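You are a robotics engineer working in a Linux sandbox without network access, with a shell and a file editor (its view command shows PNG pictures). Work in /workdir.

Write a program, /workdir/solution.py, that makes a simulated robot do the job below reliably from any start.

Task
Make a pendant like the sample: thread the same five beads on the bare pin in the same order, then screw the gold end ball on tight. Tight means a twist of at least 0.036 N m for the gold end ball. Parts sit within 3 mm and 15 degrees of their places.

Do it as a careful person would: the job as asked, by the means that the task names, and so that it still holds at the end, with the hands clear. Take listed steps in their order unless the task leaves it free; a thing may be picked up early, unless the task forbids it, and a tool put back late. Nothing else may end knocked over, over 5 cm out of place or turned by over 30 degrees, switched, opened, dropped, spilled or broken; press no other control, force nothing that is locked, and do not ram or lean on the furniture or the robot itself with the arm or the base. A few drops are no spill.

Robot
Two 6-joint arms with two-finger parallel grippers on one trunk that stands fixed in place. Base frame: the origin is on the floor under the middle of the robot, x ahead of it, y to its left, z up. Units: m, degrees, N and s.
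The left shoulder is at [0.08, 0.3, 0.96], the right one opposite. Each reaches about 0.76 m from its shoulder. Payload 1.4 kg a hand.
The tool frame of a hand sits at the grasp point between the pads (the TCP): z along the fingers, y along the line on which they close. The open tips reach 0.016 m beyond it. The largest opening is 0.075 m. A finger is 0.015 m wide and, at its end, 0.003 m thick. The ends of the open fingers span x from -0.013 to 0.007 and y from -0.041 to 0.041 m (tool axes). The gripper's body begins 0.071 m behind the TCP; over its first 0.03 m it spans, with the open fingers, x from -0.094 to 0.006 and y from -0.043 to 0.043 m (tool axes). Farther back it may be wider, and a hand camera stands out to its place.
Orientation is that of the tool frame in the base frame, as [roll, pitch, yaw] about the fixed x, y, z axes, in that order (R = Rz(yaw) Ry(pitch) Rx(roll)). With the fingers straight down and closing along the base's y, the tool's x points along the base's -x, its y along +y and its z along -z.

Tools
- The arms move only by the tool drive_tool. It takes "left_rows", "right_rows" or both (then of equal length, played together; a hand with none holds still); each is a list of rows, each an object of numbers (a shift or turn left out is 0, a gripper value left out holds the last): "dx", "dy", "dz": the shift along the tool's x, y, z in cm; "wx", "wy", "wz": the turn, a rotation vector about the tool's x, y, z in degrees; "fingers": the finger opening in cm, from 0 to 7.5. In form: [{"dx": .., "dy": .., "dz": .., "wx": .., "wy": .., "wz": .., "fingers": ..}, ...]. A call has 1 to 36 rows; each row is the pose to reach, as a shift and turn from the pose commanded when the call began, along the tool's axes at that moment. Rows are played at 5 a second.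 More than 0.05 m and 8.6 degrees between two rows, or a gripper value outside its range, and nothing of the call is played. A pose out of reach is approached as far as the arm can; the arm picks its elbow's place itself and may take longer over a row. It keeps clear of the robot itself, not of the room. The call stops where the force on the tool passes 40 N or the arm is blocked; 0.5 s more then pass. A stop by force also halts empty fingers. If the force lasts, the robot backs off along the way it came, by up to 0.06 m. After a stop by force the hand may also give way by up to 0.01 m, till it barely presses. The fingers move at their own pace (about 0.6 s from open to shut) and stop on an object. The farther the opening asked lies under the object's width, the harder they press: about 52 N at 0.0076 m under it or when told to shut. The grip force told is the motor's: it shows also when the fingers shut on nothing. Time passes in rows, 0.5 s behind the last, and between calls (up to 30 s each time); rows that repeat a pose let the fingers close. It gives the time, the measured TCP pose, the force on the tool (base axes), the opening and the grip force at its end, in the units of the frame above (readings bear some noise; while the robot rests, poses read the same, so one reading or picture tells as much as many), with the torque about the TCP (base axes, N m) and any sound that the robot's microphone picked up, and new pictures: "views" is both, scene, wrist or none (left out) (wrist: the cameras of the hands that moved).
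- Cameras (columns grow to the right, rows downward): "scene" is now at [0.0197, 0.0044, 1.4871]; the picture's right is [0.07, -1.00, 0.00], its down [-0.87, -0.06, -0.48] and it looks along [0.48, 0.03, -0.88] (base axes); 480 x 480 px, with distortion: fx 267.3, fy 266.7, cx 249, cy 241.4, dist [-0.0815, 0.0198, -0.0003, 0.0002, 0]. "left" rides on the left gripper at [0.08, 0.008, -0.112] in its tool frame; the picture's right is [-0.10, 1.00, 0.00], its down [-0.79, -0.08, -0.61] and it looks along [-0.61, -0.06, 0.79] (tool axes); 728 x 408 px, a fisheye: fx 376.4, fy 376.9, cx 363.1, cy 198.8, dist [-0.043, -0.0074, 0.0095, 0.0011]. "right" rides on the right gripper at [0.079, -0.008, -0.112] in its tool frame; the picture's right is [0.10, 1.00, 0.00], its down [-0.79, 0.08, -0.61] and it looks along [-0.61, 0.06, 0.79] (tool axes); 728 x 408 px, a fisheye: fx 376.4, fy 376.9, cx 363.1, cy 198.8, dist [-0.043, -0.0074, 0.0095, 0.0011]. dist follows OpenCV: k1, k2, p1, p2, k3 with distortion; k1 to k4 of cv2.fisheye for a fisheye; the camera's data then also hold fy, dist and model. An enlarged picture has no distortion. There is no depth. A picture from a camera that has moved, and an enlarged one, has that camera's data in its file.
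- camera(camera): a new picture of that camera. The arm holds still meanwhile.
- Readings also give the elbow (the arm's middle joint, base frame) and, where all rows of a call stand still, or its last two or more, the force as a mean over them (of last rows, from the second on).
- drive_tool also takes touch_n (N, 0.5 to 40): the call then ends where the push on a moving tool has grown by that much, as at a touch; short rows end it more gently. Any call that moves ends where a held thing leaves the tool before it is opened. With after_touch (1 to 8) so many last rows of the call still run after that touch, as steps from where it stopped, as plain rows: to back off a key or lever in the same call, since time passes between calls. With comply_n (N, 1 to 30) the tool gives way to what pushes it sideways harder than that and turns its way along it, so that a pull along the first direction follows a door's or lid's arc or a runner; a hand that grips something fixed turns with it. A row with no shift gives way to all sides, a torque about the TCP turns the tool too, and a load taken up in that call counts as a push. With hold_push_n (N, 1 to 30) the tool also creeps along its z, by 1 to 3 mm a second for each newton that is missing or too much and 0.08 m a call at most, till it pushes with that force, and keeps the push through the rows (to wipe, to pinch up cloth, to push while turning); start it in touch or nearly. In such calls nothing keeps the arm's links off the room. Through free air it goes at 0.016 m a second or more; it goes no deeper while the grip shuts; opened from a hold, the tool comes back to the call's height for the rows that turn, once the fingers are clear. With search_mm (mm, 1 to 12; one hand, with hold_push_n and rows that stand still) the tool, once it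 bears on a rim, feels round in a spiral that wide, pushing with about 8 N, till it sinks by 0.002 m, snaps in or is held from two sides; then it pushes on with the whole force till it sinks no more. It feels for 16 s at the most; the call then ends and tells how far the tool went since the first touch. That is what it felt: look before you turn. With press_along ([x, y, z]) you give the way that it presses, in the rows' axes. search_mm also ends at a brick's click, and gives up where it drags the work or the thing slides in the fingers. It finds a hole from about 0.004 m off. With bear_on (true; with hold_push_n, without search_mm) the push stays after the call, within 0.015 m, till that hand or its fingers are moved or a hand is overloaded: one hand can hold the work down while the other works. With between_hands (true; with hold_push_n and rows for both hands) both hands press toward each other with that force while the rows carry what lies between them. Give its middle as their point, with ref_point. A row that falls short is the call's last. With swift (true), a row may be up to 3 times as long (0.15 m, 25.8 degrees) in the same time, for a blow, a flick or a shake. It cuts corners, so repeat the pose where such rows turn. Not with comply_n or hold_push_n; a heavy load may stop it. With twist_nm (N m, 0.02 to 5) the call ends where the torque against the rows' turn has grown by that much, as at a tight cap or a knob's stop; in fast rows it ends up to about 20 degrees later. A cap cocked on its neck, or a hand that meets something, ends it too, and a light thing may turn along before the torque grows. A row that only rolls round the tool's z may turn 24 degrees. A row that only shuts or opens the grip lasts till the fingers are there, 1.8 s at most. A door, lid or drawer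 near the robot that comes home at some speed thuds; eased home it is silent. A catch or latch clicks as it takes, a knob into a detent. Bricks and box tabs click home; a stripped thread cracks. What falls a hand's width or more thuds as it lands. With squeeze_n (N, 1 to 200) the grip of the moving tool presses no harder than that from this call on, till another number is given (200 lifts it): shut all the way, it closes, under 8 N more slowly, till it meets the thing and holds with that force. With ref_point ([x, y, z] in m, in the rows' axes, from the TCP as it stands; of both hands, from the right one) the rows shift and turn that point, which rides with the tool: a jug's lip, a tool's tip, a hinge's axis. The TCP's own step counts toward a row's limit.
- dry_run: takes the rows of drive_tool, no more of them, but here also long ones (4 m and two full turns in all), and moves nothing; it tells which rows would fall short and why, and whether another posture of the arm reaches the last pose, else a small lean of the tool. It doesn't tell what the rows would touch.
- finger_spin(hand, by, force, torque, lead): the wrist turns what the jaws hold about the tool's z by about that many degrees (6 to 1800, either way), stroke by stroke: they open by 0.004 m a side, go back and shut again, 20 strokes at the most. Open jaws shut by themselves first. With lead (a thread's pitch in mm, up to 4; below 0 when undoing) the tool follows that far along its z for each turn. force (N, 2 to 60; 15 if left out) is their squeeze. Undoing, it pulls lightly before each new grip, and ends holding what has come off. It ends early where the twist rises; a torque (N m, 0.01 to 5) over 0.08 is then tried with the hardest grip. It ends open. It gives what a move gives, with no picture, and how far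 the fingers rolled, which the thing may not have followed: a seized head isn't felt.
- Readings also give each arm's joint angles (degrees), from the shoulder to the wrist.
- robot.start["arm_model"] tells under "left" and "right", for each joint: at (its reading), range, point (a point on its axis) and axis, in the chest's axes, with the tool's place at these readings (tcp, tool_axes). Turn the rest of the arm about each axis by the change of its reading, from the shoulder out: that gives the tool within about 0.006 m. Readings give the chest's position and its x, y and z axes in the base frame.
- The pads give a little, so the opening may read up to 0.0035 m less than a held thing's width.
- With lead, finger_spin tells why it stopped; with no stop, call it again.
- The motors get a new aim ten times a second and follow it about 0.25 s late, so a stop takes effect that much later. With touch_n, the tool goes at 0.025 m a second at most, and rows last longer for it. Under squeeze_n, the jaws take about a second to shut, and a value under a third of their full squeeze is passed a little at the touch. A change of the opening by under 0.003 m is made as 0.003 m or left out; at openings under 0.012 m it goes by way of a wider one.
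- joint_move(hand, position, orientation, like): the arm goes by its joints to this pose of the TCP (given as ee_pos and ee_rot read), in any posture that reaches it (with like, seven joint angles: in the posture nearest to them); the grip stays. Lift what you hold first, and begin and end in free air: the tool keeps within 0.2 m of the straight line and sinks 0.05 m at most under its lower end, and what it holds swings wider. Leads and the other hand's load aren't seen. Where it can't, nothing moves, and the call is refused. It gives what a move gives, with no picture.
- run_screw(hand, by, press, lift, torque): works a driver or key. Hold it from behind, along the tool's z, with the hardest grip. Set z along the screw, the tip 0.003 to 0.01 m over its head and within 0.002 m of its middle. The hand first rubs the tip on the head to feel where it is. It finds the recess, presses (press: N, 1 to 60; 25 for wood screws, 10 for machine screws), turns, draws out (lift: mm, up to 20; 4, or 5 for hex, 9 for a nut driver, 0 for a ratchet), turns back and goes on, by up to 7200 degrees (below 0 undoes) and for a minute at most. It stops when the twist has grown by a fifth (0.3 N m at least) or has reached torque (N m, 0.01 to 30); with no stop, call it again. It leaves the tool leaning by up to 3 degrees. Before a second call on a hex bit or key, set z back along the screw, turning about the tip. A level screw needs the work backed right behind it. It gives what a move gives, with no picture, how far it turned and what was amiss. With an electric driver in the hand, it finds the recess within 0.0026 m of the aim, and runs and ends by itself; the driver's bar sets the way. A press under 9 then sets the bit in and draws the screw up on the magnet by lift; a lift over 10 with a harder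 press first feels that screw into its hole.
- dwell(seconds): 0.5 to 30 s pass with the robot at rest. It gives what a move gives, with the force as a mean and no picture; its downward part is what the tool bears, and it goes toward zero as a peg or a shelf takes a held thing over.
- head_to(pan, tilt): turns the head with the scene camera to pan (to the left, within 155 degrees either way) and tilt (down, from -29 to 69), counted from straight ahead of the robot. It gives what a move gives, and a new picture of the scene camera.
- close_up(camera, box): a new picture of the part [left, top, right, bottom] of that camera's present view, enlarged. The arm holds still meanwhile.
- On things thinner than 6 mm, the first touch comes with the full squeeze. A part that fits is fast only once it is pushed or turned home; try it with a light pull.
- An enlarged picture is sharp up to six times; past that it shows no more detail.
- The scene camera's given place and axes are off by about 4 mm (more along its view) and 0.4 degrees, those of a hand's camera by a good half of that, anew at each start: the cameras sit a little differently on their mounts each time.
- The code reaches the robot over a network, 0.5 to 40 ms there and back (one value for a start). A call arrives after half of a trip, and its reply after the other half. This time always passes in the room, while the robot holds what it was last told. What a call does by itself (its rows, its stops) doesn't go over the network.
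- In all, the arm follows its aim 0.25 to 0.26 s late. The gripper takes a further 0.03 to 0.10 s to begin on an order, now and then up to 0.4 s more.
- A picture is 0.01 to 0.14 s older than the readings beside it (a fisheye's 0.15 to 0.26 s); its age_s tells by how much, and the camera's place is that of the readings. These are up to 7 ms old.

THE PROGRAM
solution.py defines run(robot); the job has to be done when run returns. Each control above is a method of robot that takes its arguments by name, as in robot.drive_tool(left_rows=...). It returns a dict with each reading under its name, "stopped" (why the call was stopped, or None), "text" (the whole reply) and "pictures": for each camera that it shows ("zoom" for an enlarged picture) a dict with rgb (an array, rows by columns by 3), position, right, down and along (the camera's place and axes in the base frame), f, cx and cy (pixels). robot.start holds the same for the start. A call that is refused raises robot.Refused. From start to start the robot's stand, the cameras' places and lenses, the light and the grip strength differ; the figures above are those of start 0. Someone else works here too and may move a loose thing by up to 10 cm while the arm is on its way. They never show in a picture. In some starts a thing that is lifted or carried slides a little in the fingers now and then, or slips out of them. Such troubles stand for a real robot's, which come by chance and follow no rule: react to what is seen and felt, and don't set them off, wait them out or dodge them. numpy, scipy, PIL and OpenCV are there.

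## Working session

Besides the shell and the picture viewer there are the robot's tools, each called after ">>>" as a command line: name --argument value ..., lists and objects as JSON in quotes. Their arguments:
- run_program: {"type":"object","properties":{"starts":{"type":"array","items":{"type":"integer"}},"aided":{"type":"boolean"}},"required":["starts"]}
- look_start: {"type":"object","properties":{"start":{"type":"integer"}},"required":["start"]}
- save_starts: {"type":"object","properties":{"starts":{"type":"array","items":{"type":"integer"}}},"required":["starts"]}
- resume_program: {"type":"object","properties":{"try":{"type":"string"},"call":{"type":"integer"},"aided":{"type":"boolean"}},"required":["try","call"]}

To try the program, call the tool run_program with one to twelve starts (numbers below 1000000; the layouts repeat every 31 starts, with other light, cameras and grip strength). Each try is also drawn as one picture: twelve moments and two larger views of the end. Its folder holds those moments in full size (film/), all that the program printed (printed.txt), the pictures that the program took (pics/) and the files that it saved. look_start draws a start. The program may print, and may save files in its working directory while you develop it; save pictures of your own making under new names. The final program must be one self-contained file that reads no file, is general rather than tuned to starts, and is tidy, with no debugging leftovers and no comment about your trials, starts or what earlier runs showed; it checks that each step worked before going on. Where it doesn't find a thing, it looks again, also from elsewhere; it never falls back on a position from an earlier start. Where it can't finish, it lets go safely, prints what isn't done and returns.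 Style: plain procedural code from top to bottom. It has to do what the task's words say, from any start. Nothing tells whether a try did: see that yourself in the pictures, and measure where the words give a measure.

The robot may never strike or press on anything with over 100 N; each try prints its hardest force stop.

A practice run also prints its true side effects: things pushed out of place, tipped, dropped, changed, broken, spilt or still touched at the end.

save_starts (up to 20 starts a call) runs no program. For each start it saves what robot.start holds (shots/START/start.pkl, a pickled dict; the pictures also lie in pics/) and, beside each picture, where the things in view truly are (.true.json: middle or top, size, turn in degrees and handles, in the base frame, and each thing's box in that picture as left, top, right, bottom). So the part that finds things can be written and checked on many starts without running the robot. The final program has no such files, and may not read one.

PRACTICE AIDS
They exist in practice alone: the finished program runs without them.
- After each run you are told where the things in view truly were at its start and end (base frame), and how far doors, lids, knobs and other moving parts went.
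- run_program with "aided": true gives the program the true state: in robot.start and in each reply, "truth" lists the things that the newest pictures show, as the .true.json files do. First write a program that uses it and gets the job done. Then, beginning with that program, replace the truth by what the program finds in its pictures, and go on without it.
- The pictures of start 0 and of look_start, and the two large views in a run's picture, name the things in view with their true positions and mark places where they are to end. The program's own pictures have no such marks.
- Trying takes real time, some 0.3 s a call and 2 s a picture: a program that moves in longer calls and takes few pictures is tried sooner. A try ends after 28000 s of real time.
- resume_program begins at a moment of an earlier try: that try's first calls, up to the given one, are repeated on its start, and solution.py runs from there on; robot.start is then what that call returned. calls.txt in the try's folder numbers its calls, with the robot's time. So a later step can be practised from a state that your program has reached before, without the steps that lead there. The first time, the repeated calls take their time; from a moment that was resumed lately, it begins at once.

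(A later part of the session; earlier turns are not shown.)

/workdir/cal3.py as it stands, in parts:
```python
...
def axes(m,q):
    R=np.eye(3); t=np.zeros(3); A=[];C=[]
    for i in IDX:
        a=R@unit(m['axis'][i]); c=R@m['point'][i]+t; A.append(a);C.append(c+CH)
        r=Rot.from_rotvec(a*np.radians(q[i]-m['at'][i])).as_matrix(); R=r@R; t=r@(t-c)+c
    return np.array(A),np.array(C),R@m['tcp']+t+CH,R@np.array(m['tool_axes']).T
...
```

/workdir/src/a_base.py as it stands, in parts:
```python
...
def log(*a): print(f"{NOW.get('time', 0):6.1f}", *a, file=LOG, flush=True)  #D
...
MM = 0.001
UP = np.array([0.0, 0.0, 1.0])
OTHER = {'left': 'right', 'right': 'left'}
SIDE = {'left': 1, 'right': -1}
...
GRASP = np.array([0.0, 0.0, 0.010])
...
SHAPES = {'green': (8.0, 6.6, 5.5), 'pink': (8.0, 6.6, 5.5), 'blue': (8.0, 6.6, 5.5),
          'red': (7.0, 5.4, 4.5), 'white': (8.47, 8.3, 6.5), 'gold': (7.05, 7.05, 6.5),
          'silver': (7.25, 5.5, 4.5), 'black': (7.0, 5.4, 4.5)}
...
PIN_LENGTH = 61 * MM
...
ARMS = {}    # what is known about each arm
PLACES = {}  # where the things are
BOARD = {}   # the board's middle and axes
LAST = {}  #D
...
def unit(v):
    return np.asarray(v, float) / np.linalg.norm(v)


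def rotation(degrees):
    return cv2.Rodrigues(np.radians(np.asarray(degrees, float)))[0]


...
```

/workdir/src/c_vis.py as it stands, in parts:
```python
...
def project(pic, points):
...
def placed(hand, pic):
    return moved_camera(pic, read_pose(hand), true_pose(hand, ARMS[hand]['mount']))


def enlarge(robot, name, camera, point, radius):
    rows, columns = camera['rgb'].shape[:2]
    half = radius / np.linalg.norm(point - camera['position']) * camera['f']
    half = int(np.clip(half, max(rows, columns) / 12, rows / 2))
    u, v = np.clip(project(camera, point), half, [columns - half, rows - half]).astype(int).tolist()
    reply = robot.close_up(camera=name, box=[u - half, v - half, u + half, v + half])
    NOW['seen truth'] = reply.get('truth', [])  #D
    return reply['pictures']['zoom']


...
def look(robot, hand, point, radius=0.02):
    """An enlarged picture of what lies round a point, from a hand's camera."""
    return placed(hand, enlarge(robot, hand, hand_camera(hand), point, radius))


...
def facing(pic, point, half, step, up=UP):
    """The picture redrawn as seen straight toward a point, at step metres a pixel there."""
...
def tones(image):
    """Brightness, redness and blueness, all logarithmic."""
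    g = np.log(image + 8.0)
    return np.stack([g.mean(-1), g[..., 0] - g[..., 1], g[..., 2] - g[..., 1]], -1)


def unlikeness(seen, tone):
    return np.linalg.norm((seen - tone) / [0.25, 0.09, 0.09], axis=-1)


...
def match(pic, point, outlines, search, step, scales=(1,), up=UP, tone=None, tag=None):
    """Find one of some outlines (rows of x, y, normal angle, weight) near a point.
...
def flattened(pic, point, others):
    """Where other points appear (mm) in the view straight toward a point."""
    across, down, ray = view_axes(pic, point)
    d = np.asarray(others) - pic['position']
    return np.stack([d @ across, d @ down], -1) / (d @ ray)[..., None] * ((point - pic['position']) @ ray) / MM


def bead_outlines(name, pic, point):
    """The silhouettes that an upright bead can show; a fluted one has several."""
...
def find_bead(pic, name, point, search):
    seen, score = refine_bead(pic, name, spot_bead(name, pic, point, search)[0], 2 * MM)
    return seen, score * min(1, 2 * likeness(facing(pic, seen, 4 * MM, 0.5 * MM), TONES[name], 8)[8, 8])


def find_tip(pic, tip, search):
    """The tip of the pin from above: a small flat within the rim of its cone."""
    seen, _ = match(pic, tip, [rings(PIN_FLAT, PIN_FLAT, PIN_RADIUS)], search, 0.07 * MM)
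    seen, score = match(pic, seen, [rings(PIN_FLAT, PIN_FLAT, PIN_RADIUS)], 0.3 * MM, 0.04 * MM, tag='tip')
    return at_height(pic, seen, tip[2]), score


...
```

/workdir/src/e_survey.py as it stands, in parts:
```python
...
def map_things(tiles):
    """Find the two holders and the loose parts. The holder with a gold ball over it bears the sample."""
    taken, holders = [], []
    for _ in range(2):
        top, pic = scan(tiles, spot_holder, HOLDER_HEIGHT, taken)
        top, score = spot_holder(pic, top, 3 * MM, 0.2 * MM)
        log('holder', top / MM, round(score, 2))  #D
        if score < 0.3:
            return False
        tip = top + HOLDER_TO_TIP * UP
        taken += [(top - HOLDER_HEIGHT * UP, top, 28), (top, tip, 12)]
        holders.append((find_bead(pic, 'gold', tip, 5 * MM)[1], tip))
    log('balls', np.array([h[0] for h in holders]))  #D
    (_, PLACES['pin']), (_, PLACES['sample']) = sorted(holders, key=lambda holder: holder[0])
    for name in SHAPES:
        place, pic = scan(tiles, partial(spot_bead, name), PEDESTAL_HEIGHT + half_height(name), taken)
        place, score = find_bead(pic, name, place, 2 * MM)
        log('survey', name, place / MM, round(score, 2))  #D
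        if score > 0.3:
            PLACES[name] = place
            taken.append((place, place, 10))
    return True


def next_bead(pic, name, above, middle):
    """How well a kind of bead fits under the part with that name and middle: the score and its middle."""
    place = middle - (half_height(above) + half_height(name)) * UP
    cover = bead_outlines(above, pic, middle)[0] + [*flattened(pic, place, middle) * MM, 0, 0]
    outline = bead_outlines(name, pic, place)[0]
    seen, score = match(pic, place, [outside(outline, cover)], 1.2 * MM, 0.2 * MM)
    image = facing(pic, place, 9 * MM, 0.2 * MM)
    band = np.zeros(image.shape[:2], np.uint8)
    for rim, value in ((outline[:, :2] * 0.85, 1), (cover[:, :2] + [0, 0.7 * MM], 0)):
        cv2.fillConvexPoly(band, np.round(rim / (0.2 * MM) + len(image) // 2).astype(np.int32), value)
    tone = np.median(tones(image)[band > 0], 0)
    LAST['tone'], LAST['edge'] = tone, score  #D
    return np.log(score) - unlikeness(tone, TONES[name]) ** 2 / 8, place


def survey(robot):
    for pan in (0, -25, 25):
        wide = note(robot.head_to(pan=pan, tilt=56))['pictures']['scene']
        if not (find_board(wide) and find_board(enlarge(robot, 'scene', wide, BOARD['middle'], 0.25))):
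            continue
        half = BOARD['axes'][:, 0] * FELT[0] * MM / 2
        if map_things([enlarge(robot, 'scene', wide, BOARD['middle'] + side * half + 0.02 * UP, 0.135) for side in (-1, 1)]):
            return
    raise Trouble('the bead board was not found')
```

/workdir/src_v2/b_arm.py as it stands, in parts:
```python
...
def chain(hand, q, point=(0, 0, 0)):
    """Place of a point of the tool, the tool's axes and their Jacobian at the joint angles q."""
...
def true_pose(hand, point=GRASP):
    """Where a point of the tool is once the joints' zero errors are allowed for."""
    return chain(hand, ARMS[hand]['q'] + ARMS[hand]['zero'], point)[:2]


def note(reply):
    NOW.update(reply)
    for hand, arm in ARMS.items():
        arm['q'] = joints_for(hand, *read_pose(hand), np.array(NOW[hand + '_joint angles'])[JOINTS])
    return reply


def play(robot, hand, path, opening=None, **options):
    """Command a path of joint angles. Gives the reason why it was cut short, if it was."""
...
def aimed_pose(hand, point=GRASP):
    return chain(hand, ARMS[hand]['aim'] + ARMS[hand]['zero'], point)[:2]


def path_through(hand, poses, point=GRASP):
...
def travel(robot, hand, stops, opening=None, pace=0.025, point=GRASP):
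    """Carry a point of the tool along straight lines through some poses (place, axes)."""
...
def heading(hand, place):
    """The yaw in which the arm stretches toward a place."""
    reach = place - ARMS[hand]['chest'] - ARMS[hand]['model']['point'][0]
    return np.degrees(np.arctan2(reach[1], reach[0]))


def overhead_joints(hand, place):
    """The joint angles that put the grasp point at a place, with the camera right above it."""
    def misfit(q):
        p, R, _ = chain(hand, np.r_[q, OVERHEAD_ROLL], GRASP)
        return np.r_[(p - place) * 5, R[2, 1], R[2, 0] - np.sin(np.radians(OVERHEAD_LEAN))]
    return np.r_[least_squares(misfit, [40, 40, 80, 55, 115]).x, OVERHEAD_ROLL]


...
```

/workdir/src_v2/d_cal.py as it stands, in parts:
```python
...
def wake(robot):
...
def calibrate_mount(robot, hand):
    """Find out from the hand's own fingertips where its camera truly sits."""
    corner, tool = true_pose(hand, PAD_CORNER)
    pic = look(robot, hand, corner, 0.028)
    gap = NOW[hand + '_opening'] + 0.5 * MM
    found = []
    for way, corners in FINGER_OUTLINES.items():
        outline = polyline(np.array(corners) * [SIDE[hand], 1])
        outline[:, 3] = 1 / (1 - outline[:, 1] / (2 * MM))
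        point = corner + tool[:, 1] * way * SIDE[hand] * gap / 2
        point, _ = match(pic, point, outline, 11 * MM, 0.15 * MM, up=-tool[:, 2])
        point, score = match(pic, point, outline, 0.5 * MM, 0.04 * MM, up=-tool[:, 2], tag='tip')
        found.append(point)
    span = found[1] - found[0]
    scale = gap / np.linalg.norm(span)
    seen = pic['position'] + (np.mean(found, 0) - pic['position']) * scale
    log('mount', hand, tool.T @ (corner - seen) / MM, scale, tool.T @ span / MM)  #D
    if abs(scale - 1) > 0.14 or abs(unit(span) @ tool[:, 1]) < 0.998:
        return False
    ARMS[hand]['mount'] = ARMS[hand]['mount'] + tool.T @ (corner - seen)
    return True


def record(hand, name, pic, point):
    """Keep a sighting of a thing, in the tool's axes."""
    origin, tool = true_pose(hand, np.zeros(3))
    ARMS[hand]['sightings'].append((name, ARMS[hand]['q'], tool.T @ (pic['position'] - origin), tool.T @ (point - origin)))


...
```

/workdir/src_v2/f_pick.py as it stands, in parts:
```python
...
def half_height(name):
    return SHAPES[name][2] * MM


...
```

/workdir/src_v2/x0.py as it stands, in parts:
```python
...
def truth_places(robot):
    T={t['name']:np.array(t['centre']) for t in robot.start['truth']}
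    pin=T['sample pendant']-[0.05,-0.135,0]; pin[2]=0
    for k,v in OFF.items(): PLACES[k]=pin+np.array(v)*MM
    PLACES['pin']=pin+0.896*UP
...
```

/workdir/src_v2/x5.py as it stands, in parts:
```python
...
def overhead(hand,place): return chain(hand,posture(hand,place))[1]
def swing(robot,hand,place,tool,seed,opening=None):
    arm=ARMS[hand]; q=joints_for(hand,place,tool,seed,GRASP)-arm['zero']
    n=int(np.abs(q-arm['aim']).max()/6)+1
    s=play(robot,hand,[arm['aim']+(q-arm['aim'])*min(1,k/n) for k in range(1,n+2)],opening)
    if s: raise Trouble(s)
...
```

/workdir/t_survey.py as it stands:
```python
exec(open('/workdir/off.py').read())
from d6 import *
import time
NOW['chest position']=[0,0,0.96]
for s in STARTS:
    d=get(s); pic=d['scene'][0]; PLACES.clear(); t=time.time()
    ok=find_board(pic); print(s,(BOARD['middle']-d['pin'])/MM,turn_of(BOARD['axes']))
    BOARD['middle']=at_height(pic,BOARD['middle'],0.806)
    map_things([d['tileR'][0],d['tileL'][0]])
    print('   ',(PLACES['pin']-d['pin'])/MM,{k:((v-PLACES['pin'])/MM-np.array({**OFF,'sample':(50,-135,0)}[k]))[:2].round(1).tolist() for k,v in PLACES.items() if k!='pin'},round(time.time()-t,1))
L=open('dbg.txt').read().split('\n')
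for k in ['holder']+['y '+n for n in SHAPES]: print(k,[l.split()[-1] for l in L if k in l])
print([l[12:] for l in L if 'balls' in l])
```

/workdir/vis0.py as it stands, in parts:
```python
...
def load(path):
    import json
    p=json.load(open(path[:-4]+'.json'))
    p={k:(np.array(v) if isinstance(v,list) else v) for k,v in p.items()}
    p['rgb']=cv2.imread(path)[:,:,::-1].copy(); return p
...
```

View /tmp/m.png

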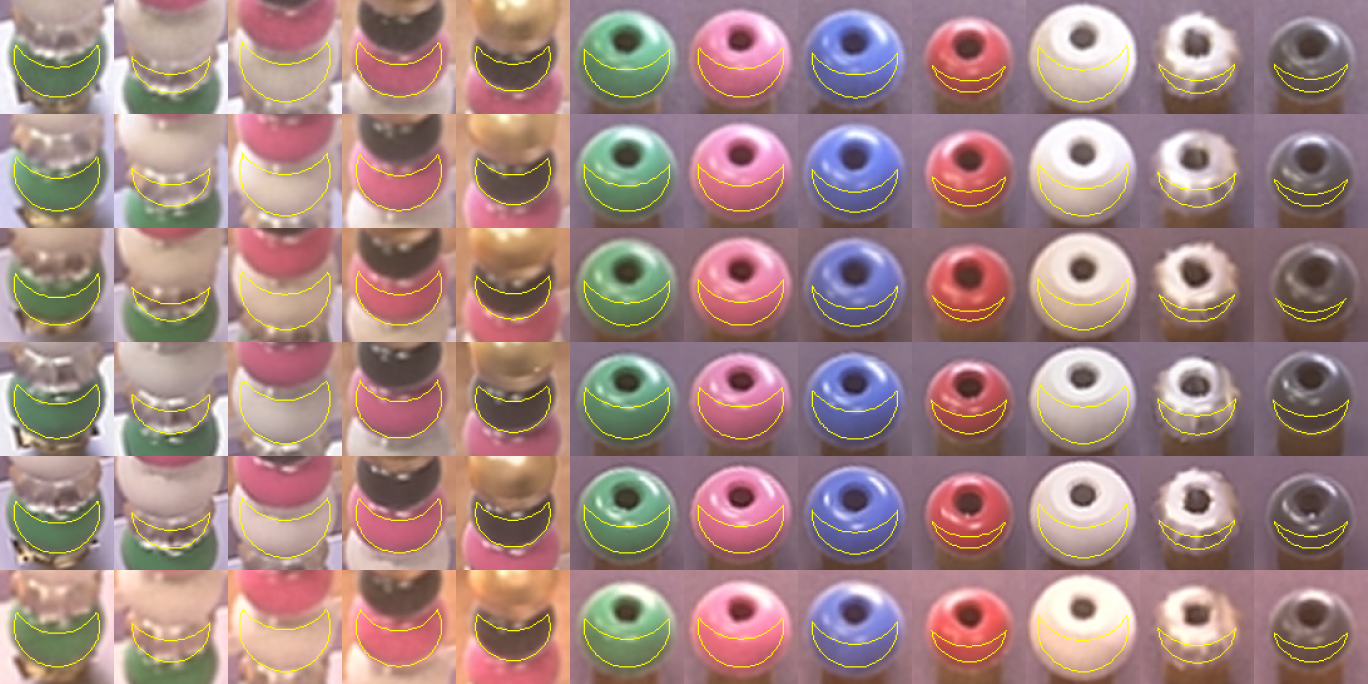

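```bash
cd /workdir; python3 - <<'E'
s=open('src/e_survey.py').read()
i=s.index('def next_bead'); j=s.index('def survey(robot):')
s=s[:i]+'''def band_tone(pic, name, place):
    """The tone of that part of a bead which stays in sight with another on top of it."""
    step = 0.2 * MM
    image = facing(pic, place, 9 * MM, step)
    rim = bead_outlines(name, pic, place)[0][:, :2]
    cover = rim + (flattened(pic, place, place + 2 * half_height(name) * UP) + [0, 1]) * MM
    band = np.zeros(image.shape[:2], np.uint8)
    for corners, value in ((0.85 * rim, 1), (cover, 0)):
        cv2.fillConvexPoly(band, np.round(corners / step + len(image) // 2).astype(np.int32), value)
    return np.median(tones(image)[band > 0], 0)


def read_stack(pic, tip):
    """The beads of a finished pendant from the bottom up, told by the tones of the loose ones."""
    ball, score = find_bead(pic, 'gold', tip, 6 * MM)
    foot, order = ball - PIN_LENGTH * UP, []
    while score > 0.15 and len(order) < BEAD_COUNT:
        unlike = {name: unlikeness(band_tone(pic, name, foot + half_height(name) * UP), tone)
                  for name, tone in BOARD['tones'].items() if name not in order}
        name = min(unlike, key=unlike.get)
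        log('stack', round(score, 2), [(n, round(float(unlike[n]), 2)) for n in sorted(unlike, key=unlike.get)[:2]])  #D
        if unlike[name] > 1.5:
            break
        order.append(name)
        foot = foot + 2 * half_height(name) * UP
    return order


'''+s[j:]
s=s.replace("""            taken.append((place, place, 10))
""","""            taken.append((place, place, 10))
            if name != 'gold':
                BOARD['tones'].setdefault(name, band_tone(pic, name, place))
""")
open('src/e_survey.py','w').write(s)
a=open('src/a_base.py').read()
a=a.replace("BOARD = {}   # the board's middle and axes","BOARD = {'tones': {}}  # the board's middle and axes, and the tones of its beads").replace("FELT = ","BEAD_COUNT = 5\nFELT = ",1)
open('src/a_base.py','w').write(a)
c=open('src/c_vis.py').read()
c=c.replace("reply = robot.close_up(camera=name, box=[u - half, v - half, u + half, v + half])","reply = note(robot.close_up(camera=name, box=[u - half, v - half, u + half, v + half]))")
open('src/c_vis.py','w').write(c)
t=open('t_survey.py').read()
t=t.replace("PLACES.clear();","PLACES.clear(); BOARD['tones']={};").replace("L=open","    print('   ',read_stack(d['tileR'][0],PLACES['sample']))\nL=open")+"print('\\n'.join(l[12:] for l in L if 'stack' in l))\n"
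open('t_survey.py','w').write(t)
E
python3 t_survey.py | cut -c1-120 | awk 'NR<=28 || /silver/'
cat > src/x13.py <<'E'
def dither(robot,hand,q):
    H=np.array([0.37,0.9,0.5,0.4,0.3,0.25])
    play(robot,hand,[q+a*H*[1,0,0,0,1,0]+b*H*[0,1,0,0,0,0]+c*H*[0,0,1,1,0,1] for a,b,c in zip((1.2,1.2,-1.1,-1.1,0.9,0.9,-0.7,-0.7,0,0),(1,-1,1,-1,1,-1,0.8,-0.6,0,0),(0,1,1,-1,-1,0.8,0.8,-0.6,0,0))])
def run(robot):
    wake(robot); truth_places(robot); BOARD['axes']=rotation([0,0,90])
    hand='left' if PLACES['pin'][1]>-0.03 else 'right'
    for h in OTHER:
        p,R=true_pose(h)
        travel(robot,h,[(p+0.09*UP,R)],opening=0.034)
        if h==hand: calibrate_mount(robot,h)
        swing(robot,h,overhead_joints(h,np.array([0.33,0.36*SIDE[h],0.97])))
    P=PLACES['pin']+[-0.02,0.0,0.045]
    swing(robot,hand,overhead_joints(hand,P),0.075)
    register(robot,hand)
    tip=PLACES['pin']; P=tip+0.016*UP; R=overhead(hand,P)
    travel(robot,hand,[(P,R)],opening=0.04)
    arm=ARMS[hand]; rec=[]; rng=np.random.default_rng(1)
    def see():
        pic=look(robot,hand,tip,0.02)
        seen,score=find_tip(pic,tip,10*MM)
        return true_pose(hand)[0]-seen
    for k in range(8):
        for mode in 'CSW':
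            dither(robot,hand,path_through(hand,[(P+rng.uniform(-1,1,3)*2*MM,R)])[0])
            out=[see()]
            for dz in (9*MM,3*MM,3*MM):
                p,T=aimed_pose(hand); q=arm['aim']; J=chain(hand,q,GRASP)[2]
                if mode=='C': d=path_through(hand,[(p-dz*UP,T)])[0]-q
                else: d=np.array([0,-dz/J[2,1],0,0,0,0])
                rows=[q+d*s for s in ((0.4,0.7,1) if dz>5*MM else (1,))]
                if mode=='W': rows=[q+d*s+w*np.array([0,0,0.25,-0.27,0,0]) for s,w in zip((0.4,0.7,0.9,1,1),(1,-1,1,-1,0))]
                play(robot,hand,rows); out.append(see())
            rec.append((mode,np.array(out)))
    pickle.dump((rec,ARMS,PLACES,hand),open('rec.pkl','wb'))
E
python3 - <<'E'
s=open('/workdir/src/d_cal.py').read()
s=s[:s.index('def record(')]
s=s.replace("point, _ = match(pic, point, outline,","point, _ = match(pic, point, [outline],").replace("point, score = match(pic, point, outline,","point, _ = match(pic, point, [outline],")
s+='''def record(hand, place, pic, point):
    """A sighting of a known place: the joint angles, and the ray to it in the tool's axes."""
    origin, tool = true_pose(hand, np.zeros(3))
    return place, ARMS[hand]['q'], tool.T @ (pic['position'] - origin), tool.T @ unit(point - pic['position'])


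def fit_zeros(hand, sightings):
    """Find the joints' zero errors that make the rays meet their places. Gives each ray's miss."""
    def misfit(zero):
        rows = []
        for place, q, eye, ray in sightings:
            origin, tool, _ = chain(hand, q + zero, eye)
            rows.append(np.cross(place - origin, tool @ ray) / MM)
        return np.r_[np.ravel(rows), zero / 5]
    fit = least_squares(misfit, ARMS[hand]['zero'], loss='cauchy', f_scale=1.5)
    ARMS[hand]['zero'] = fit.x
    misses = np.linalg.norm(fit.fun[:-6].reshape(-1, 3), axis=1) * MM
    log('zeros', hand, fit.x, (misses / MM).round(1))  #D
    return misses


def register(robot, hand):
    """Correct the arm's model by the beads that its camera shows. Gives how many of them agree."""
    arm = ARMS[hand]
    raw = note(robot.camera(camera=hand))['pictures'][hand]
    for search in (8 * MM if arm['sightings'] else 32 * MM, 8 * MM, 3 * MM):
        pic, fresh = placed(hand, raw), []
        for name in SHAPES.keys() & PLACES.keys():
            if (np.abs(project(pic, PLACES[name]) / pic['rgb'].shape[1::-1] - 0.5) < 0.47).all():
                point, score = find_bead(pic, name, PLACES[name], search)
                log('    sight', name, round(score, 2), ((point - PLACES[name]) / MM)[:2])  #D
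                if score > 0.45:
                    fresh.append(record(hand, PLACES[name], pic, point))
        misses = fit_zeros(hand, fresh + arm['sightings'])[:len(fresh)]
    agreeing = [sighting for sighting, miss in zip(fresh, misses) if miss < 3 * MM]
    arm['sightings'] += agreeing
    return len(agreeing)
'''
open('/workdir/src/d_cal.py','w').write(s)
E
./mk.sh x0.py x13.py
cat > an29.py <<'E'
import sys
exec(open('/workdir/off.py').read())
for run in sys.argv[1:]:
  rec,A,PL,hand=pickle.load(open(f'/workdir/runs/{run}/rec.pkl','rb'))
  ARMS.update(A); a=np.radians(heading(hand,PL['pin'])); Rr=np.array([[np.cos(a),np.sin(a),0],[-np.sin(a),np.cos(a),0],[0,0,1]])
  for mode in sorted(set(r[0] for r in rec)):
    X=np.array([r[1] for r in rec if r[0]==mode])@Rr.T/MM; D=X[:,1:]-X[:,:1]; S=np.diff(X,axis=1)
    print(run,mode,'from hover mean',D.mean(0).round(1).tolist(),'sd',D.std(0).round(2).tolist(),'step rms',np.sqrt((S**2).mean((0,1)))[:2],'max',np.abs(S).max((0,1)))
E
```

```text
2 [  1.32   3.75 813.66] [ 0.  0. 90.]
    [  3.32   3.05 896.  ] {'sample': [-0.2, -1.2], 'green': [1.8, 1.0], 'pink': [1.8, 1.5], 'blue': [1.0, 1.2], 'red': 
    ['green', 'silver', 'white', 'pink', 'black']
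3 [ -5.16   1.68 813.66] [ 0.  0. 90.]
    [ -4.27   0.77 896.  ] {'sample': [0.4, -1.1], 'green': [0.7, 0.6], 'pink': [0.3, 1.0], 'blue': [0.4, 0.5], 'red': [
    ['green', 'silver', 'white', 'pink', 'black']
6 [  2.44   5.74 808.67] [ 0.    0.   89.57]
    [  0.47   5.12 896.  ] {'sample': [-0.7, -0.0], 'green': [1.3, -0.2], 'pink': [1.2, -0.3], 'blue': [1.2, 0.0], 'red'
    ['green', 'silver', 'white', 'pink', 'black']
7 [ -1.65   7.52 808.15] [ 0.  0. 90.]
    [ -3.65   6.35 896.  ] {'sample': [-0.3, 0.7], 'green': [0.8, -0.0], 'pink': [0.6, -0.2], 'blue': [1.0, -0.3], 'red'
    ['green', 'silver', 'white', 'pink', 'black']
9 [  0.18   7.02 807.56] [ 0.    0.   89.77]
    [ -1.42   5.81 896.  ] {'sample': [-0.6, 0.7], 'green': [0.8, 0.2], 'pink': [0.8, 0.1], 'blue': [0.8, 0.2], 'red': [
    ['green', 'silver', 'white', 'pink', 'black']
13 [ -4.22   4.65 803.14] [ 0.    0.   89.48]
    [ -9.54   4.41 896.  ] {'sample': [-1.8, 1.2], 'green': [1.8, -1.3], 'pink': [2.0, -1.5], 'blue': [2.3, -0.9], 'red'
    ['green', 'silver', 'white', 'pink', 'black']
holder ['0.76', '0.66', '0.79', '0.66', '0.79', '0.65', '0.83', '0.71', '0.74', '0.72', '0.74', '0.63']
y green ['0.67', '0.66', '0.65', '0.64', '0.7', '0.65']
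y pink ['0.67', '0.68', '0.69', '0.67', '0.72', '0.65']
y blue ['0.69', '0.68', '0.71', '0.69', '0.74', '0.67']
y red ['0.64', '0.65', '0.66', '0.67', '0.71', '0.6']
y white ['0.81', '0.79', '0.83', '0.78', '0.82', '0.79']
y gold ['0.59', '0.57', '0.54', '0.56', '0.62', '0.52']
y silver ['0.46', '0.52', '0.52', '0.54', '0.47', '0.46']
y black ['0.49', '0.47', '0.41', '0.5', '0.53', '0.46']
[' [0.01 0.42]', ' [0.   0.46]', ' [0.01 0.36]', ' [0.01 0.47]', ' [0.45 0.  ]', ' [0.01 0.42]']
 0.42 [('silver', 0.31), ('white', 0.76)]
 0.46 [('silver', 0.36), ('white', 0.49)]
 0.36 [('silver', 0.76), ('white', 0.89)]
 0.47 [('silver', 0.13), ('white', 0.69)]
 0.45 [('silver', 0.57), ('white', 0.91)]
 0.42 [('silver', 0.41), ('white', 1.01)]
```

>>> run_program --starts '[7,6]' --aided true

```text
start 7: the program ran to its end; ended at 185 s after 200 calls; force stops 0; side effects: none; picture: runs/029_start7/film.png
truly, at the start (base frame, m): green glass bead middle [0.555, 0.11, 0.824], turned -90.0 degrees; fluted silver bead middle [0.475, -0.11, 0.823], turned -90.0 degrees; white pearl bead middle [0.48, 0.155, 0.825], turned -90.0 degrees; pink glass bead middle [0.555, 0.155, 0.824], turned -90.0 degrees; black glass bead middle [0.48, 0.065, 0.823], turned -90.0 degrees; gold end ball middle [0.475, -0.155, 0.826], turned -90.0 degrees; blue glass bead middle [0.48, 0.11, 0.824], turned -90.0 degrees; sample pendant middle [0.575, -0.135, 0.861], turned -90.0 degrees; red glass bead middle [0.475, -0.065, 0.823], turned -90.0 degrees; packing drawer middle [0.603, 0.25, 0.699], slid to 0.0 (shut 0.0, open 0.28); bare pendant pin middle [0.525, 0.0, 0.857], turned -90.0 degrees; bead board middle [0.525, 0.0, 0.816], turned -90.0 degrees; terminal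 enter key middle [0.701, -0.174, 0.827], slid to -0.0 (shut 0.0, open 0.002); terminal zero key middle [0.701, -0.15, 0.827], slid to -0.0 (shut 0.0, open 0.002); terminal clear key middle [0.701, -0.126, 0.827], slid to -0.0 (shut 0.0, open 0.002); terminal eight key middle [0.722, -0.15, 0.827], slid to -0.0 (shut 0.0, open 0.002)
truly, at the end (base frame, m): green glass bead middle [0.555, 0.11, 0.824], turned -90.0 degrees; fluted silver bead middle [0.475, -0.11, 0.823], turned -90.0 degrees; white pearl bead middle [0.48, 0.155, 0.825], turned -90.0 degrees; pink glass bead middle [0.555, 0.155, 0.824], turned -90.0 degrees; black glass bead middle [0.48, 0.065, 0.823], turned -90.0 degrees; gold end ball middle [0.475, -0.155, 0.826], turned -90.0 degrees; bare pendant pin middle [0.525, 0.0, 0.857], turned -90.0 degrees; bead board middle [0.525, 0.0, 0.816], turned -90.0 degrees; red glass bead middle [0.475, -0.065, 0.823], turned -90.0 degrees; blue glass bead middle [0.48, 0.11, 0.824], turned -90.0 degrees; sample pendant middle [0.575, -0.135, 0.861], turned -90.0 degrees; terminal clear key middle [0.701, -0.126, 0.827], slid to -0.0 (shut 0.0, open 0.002); pink gift card middle [0.73, -0.035, 0.8], turned -2.0 degrees; terminal zero key middle [0.701, -0.15, 0.827], slid to -0.0 (shut 0.0, open 0.002); terminal seven key middle [0.722, -0.126, 0.827], slid to -0.0 (shut 0.0, open 0.002); guarantee card middle [0.75, 0.048, 0.8], turned -90.0 degrees
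truly, parts that move: packing drawer slides from 0 (shut) to 280 (open) mm: 0 at the start, 0 to 0 on the way, 0 at the end; terminal enter key slides from 0 (shut) to 2 (open) mm: -0 at the start, -0 to -0 on the way, -0 at the end; terminal zero key slides from 0 (shut) to 2 (open) mm: -0 at the start, -0 to -0 on the way, -0 at the end; terminal clear key slides from 0 (shut) to 2 (open) mm: -0 at the start, -0 to -0 on the way, -0 at the end; terminal eight key slides from 0 (shut) to 2 (open) mm: -0 at the start, -0 to -0 on the way, -0 at the end; terminal six key slides from 0 (shut) to 2 (open) mm: -0 at the start, -0 to -0 on the way, -0 at the end; terminal seven key slides from 0 (shut) to 2 (open) mm: -0 at the start, -0 to -0 on the way, -0 at the end

start 6: the program ran to its end; ended at 175 s after 200 calls; force stops 0; side effects: none; picture: runs/029_start6/film.png
truly, at the start (base frame, m): green glass bead middle [0.405, 0.06, 0.824], turned -90.0 degrees; fluted silver bead middle [0.325, -0.16, 0.823], turned -90.0 degrees; white pearl bead middle [0.33, 0.105, 0.825], turned -90.0 degrees; pink glass bead middle [0.405, 0.105, 0.824], turned -90.0 degrees; black glass bead middle [0.33, 0.015, 0.823], turned -90.0 degrees; gold end ball middle [0.325, -0.205, 0.826], turned -90.0 degrees; sample pendant middle [0.425, -0.185, 0.861], turned -90.0 degrees; terminal enter key middle [0.551, -0.224, 0.827], slid to -0.0 (shut 0.0, open 0.002); terminal zero key middle [0.551, -0.2, 0.827], slid to -0.0 (shut 0.0, open 0.002); terminal nine key middle [0.572, -0.224, 0.827], slid to -0.0 (shut 0.0, open 0.002); terminal clear key middle [0.551, -0.176, 0.827], slid to -0.0 (shut 0.0, open 0.002); terminal eight key middle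 [0.572, -0.2, 0.827], slid to -0.0 (shut 0.0, open 0.002); red glass bead middle [0.325, -0.115, 0.823], turned -90.0 degrees; terminal six key middle [0.593, -0.224, 0.827], slid to -0.0 (shut 0.0, open 0.002); packing drawer middle [0.453, 0.2, 0.699], slid to 0.0 (shut 0.0, open 0.28); terminal seven key middle [0.572, -0.176, 0.827], slid to -0.0 (shut 0.0, open 0.002)
truly, at the end (base frame, m): green glass bead middle [0.405, 0.06, 0.824], turned -90.0 degrees; fluted silver bead middle [0.325, -0.16, 0.823], turned -90.0 degrees; white pearl bead middle [0.33, 0.105, 0.825], turned -90.0 degrees; pink glass bead middle [0.405, 0.105, 0.824], turned -90.0 degrees; black glass bead middle [0.33, 0.015, 0.823], turned -90.0 degrees; gold end ball middle [0.325, -0.205, 0.826], turned -90.0 degrees; bare pendant pin middle [0.375, -0.05, 0.857], turned -90.0 degrees; bead board middle [0.375, -0.05, 0.816], turned -90.0 degrees; red glass bead middle [0.325, -0.115, 0.823], turned -90.0 degrees; blue glass bead middle [0.33, 0.06, 0.824], turned -90.0 degrees; sample pendant middle [0.425, -0.185, 0.861], turned -90.0 degrees; terminal clear key middle [0.551, -0.176, 0.827], slid to -0.0 (shut 0.0, open 0.002); pink gift card middle [0.58, -0.085, 0.8], turned -2.0 degrees; terminal zero key middle [0.551, -0.2, 0.827], slid to -0.0 (shut 0.0, open 0.002); terminal seven key middle [0.572, -0.176, 0.827], slid to -0.0 (shut 0.0, open 0.002); guarantee card middle [0.6, -0.002, 0.8], turned -90.0 degrees
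truly, parts that move: terminal enter key slides from 0 (shut) to 2 (open) mm: -0 at the start, -0 to -0 on the way, -0 at the end; terminal zero key slides from 0 (shut) to 2 (open) mm: -0 at the start, -0 to -0 on the way, -0 at the end; terminal nine key slides from 0 (shut) to 2 (open) mm: -0 at the start, -0 to -0 on the way, -0 at the end; terminal clear key slides from 0 (shut) to 2 (open) mm: -0 at the start, -0 to -0 on the way, -0 at the end; terminal eight key slides from 0 (shut) to 2 (open) mm: -0 at the start, -0 to -0 on the way, -0 at the end; terminal six key slides from 0 (shut) to 2 (open) mm: -0 at the start, -0 to -0 on the way, -0 at the end; packing drawer slides from 0 (shut) to 280 (open) mm: 0 at the start, 0 to 0 on the way, 0 at the end; terminal seven key slides from 0 (shut) to 2 (open) mm: -0 at the start, -0 to -0 on the way, -0 at the end
```

```bash
cd /workdir; python3 an29.py 029_start7 029_start6; grep -v sight runs/029_start[67]/dbg.txt | cut -c1-150; grep sight runs/029_start6/dbg.txt | head -8
```

```text
029_start7 C from hover mean [[0.5, -0.1, -6.6], [0.4, -0.1, -9.5], [0.4, -0.1, -12.5]] sd [[0.79, 0.31, 1.91], [0.84, 0.22, 2.34], [1.01, 0.33, 2.65]] step rms [0.84 0.26] max [1.84 0.58 9.3 ]
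029_start7 S from hover mean [[-0.1, -0.1, -1.7], [0.1, -0.2, -3.7], [-0.5, 0.1, -6.9]] sd [[0.97, 0.35, 1.5], [0.72, 0.36, 2.77], [1.1, 0.23, 3.66]] step rms [0.82 0.31] max [1.78 0.66 6.6 ]
029_start7 W from hover mean [[-0.8, 0.2, -3.8], [-1.1, 0.3, -6.5], [-1.6, 0.3, -9.9]] sd [[0.7, 0.38, 1.57], [1.33, 0.48, 2.17], [1.51, 0.44, 2.63]] step rms [1.05 0.37] max [2.32 0.78 7.18]
029_start6 C from hover mean [[1.6, 0.4, -3.1], [1.7, 0.6, -5.5], [1.8, 0.6, -8.5]] sd [[0.95, 0.31, 0.65], [1.06, 0.31, 0.66], [0.92, 0.4, 0.67]] step rms [1.13 0.38] max [2.97 1.02 3.92]
029_start6 S from hover mean [[-0.4, -0.1, -4.3], [-0.9, -0.1, -7.8], [-1.5, -0.4, -10.7]] sd [[0.59, 0.28, 1.07], [0.48, 0.31, 1.14], [0.77, 0.32, 0.48]] step rms [0.68 0.27] max [1.76 0.63 5.99]
029_start6 W from hover mean [[-0.1, 0.0, -4.5], [-0.8, -0.2, -7.5], [-1.3, -0.3, -10.7]] sd [[0.69, 0.14, 0.68], [1.09, 0.27, 0.99], [0.73, 0.25, 0.81]] step rms [0.89 0.28] max [1.96 0.7  5.24]
runs/029_start6/dbg.txt:   9.6 mount right [ 3.98 -0.2  -3.86] 1.0356258661140367 [  0.32 -33.8    0.12]
runs/029_start6/dbg.txt:  20.5 zeros right [-2.08  0.47  1.02  1.34  0.57 -3.38] [0.2 0.  0.1 0.1 0.2]
runs/029_start6/dbg.txt:  20.5 zeros right [-2.07  0.38  1.15  1.23  0.59 -3.35] [0.2 0.1 0.1 0.1 0.1]
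runs/029_start6/dbg.txt:  20.5 zeros right [-2.06  0.42  1.09  1.29  0.6  -3.35] [0.2 0.  0.1 0.1 0.1]
runs/029_start7/dbg.txt:   1.6 mount left [ 0.37  1.42 -0.02] 1.0019726617528952 [-0.12 33.93  0.3 ]
runs/029_start7/dbg.txt:  23.0 zeros left [ 1.47 -0.1   0.2  -1.22  1.51 -0.55] [0.2 0.3 0.2 0.1 0.3]
runs/029_start7/dbg.txt:  23.0 zeros left [ 1.53 -0.03  0.17 -1.2   1.62 -0.51] [0.2 0.3 0.2 0.1 0.3]
runs/029_start7/dbg.txt:  23.0 zeros left [ 1.52 -0.02  0.14 -1.19  1.59 -0.52] [0.2 0.3 0.2 0.1 0.3]
  20.5     sight white 0.71 [-2.72 39.38]
  20.5     sight green 0.63 [ 2.55 34.05]
  20.5     sight silver 0.25 [-2.6  24.79]
  20.5     sight gold 0.38 [-3.47 26.96]
  20.5     sight red 0.67 [-3.14 25.18]
  20.5     sight black 0.21 [ 1.47 11.04]
  20.5     sight blue 0.72 [-2.54 34.21]
  20.5     sight pink 0.59 [ 3.75 39.98]
```

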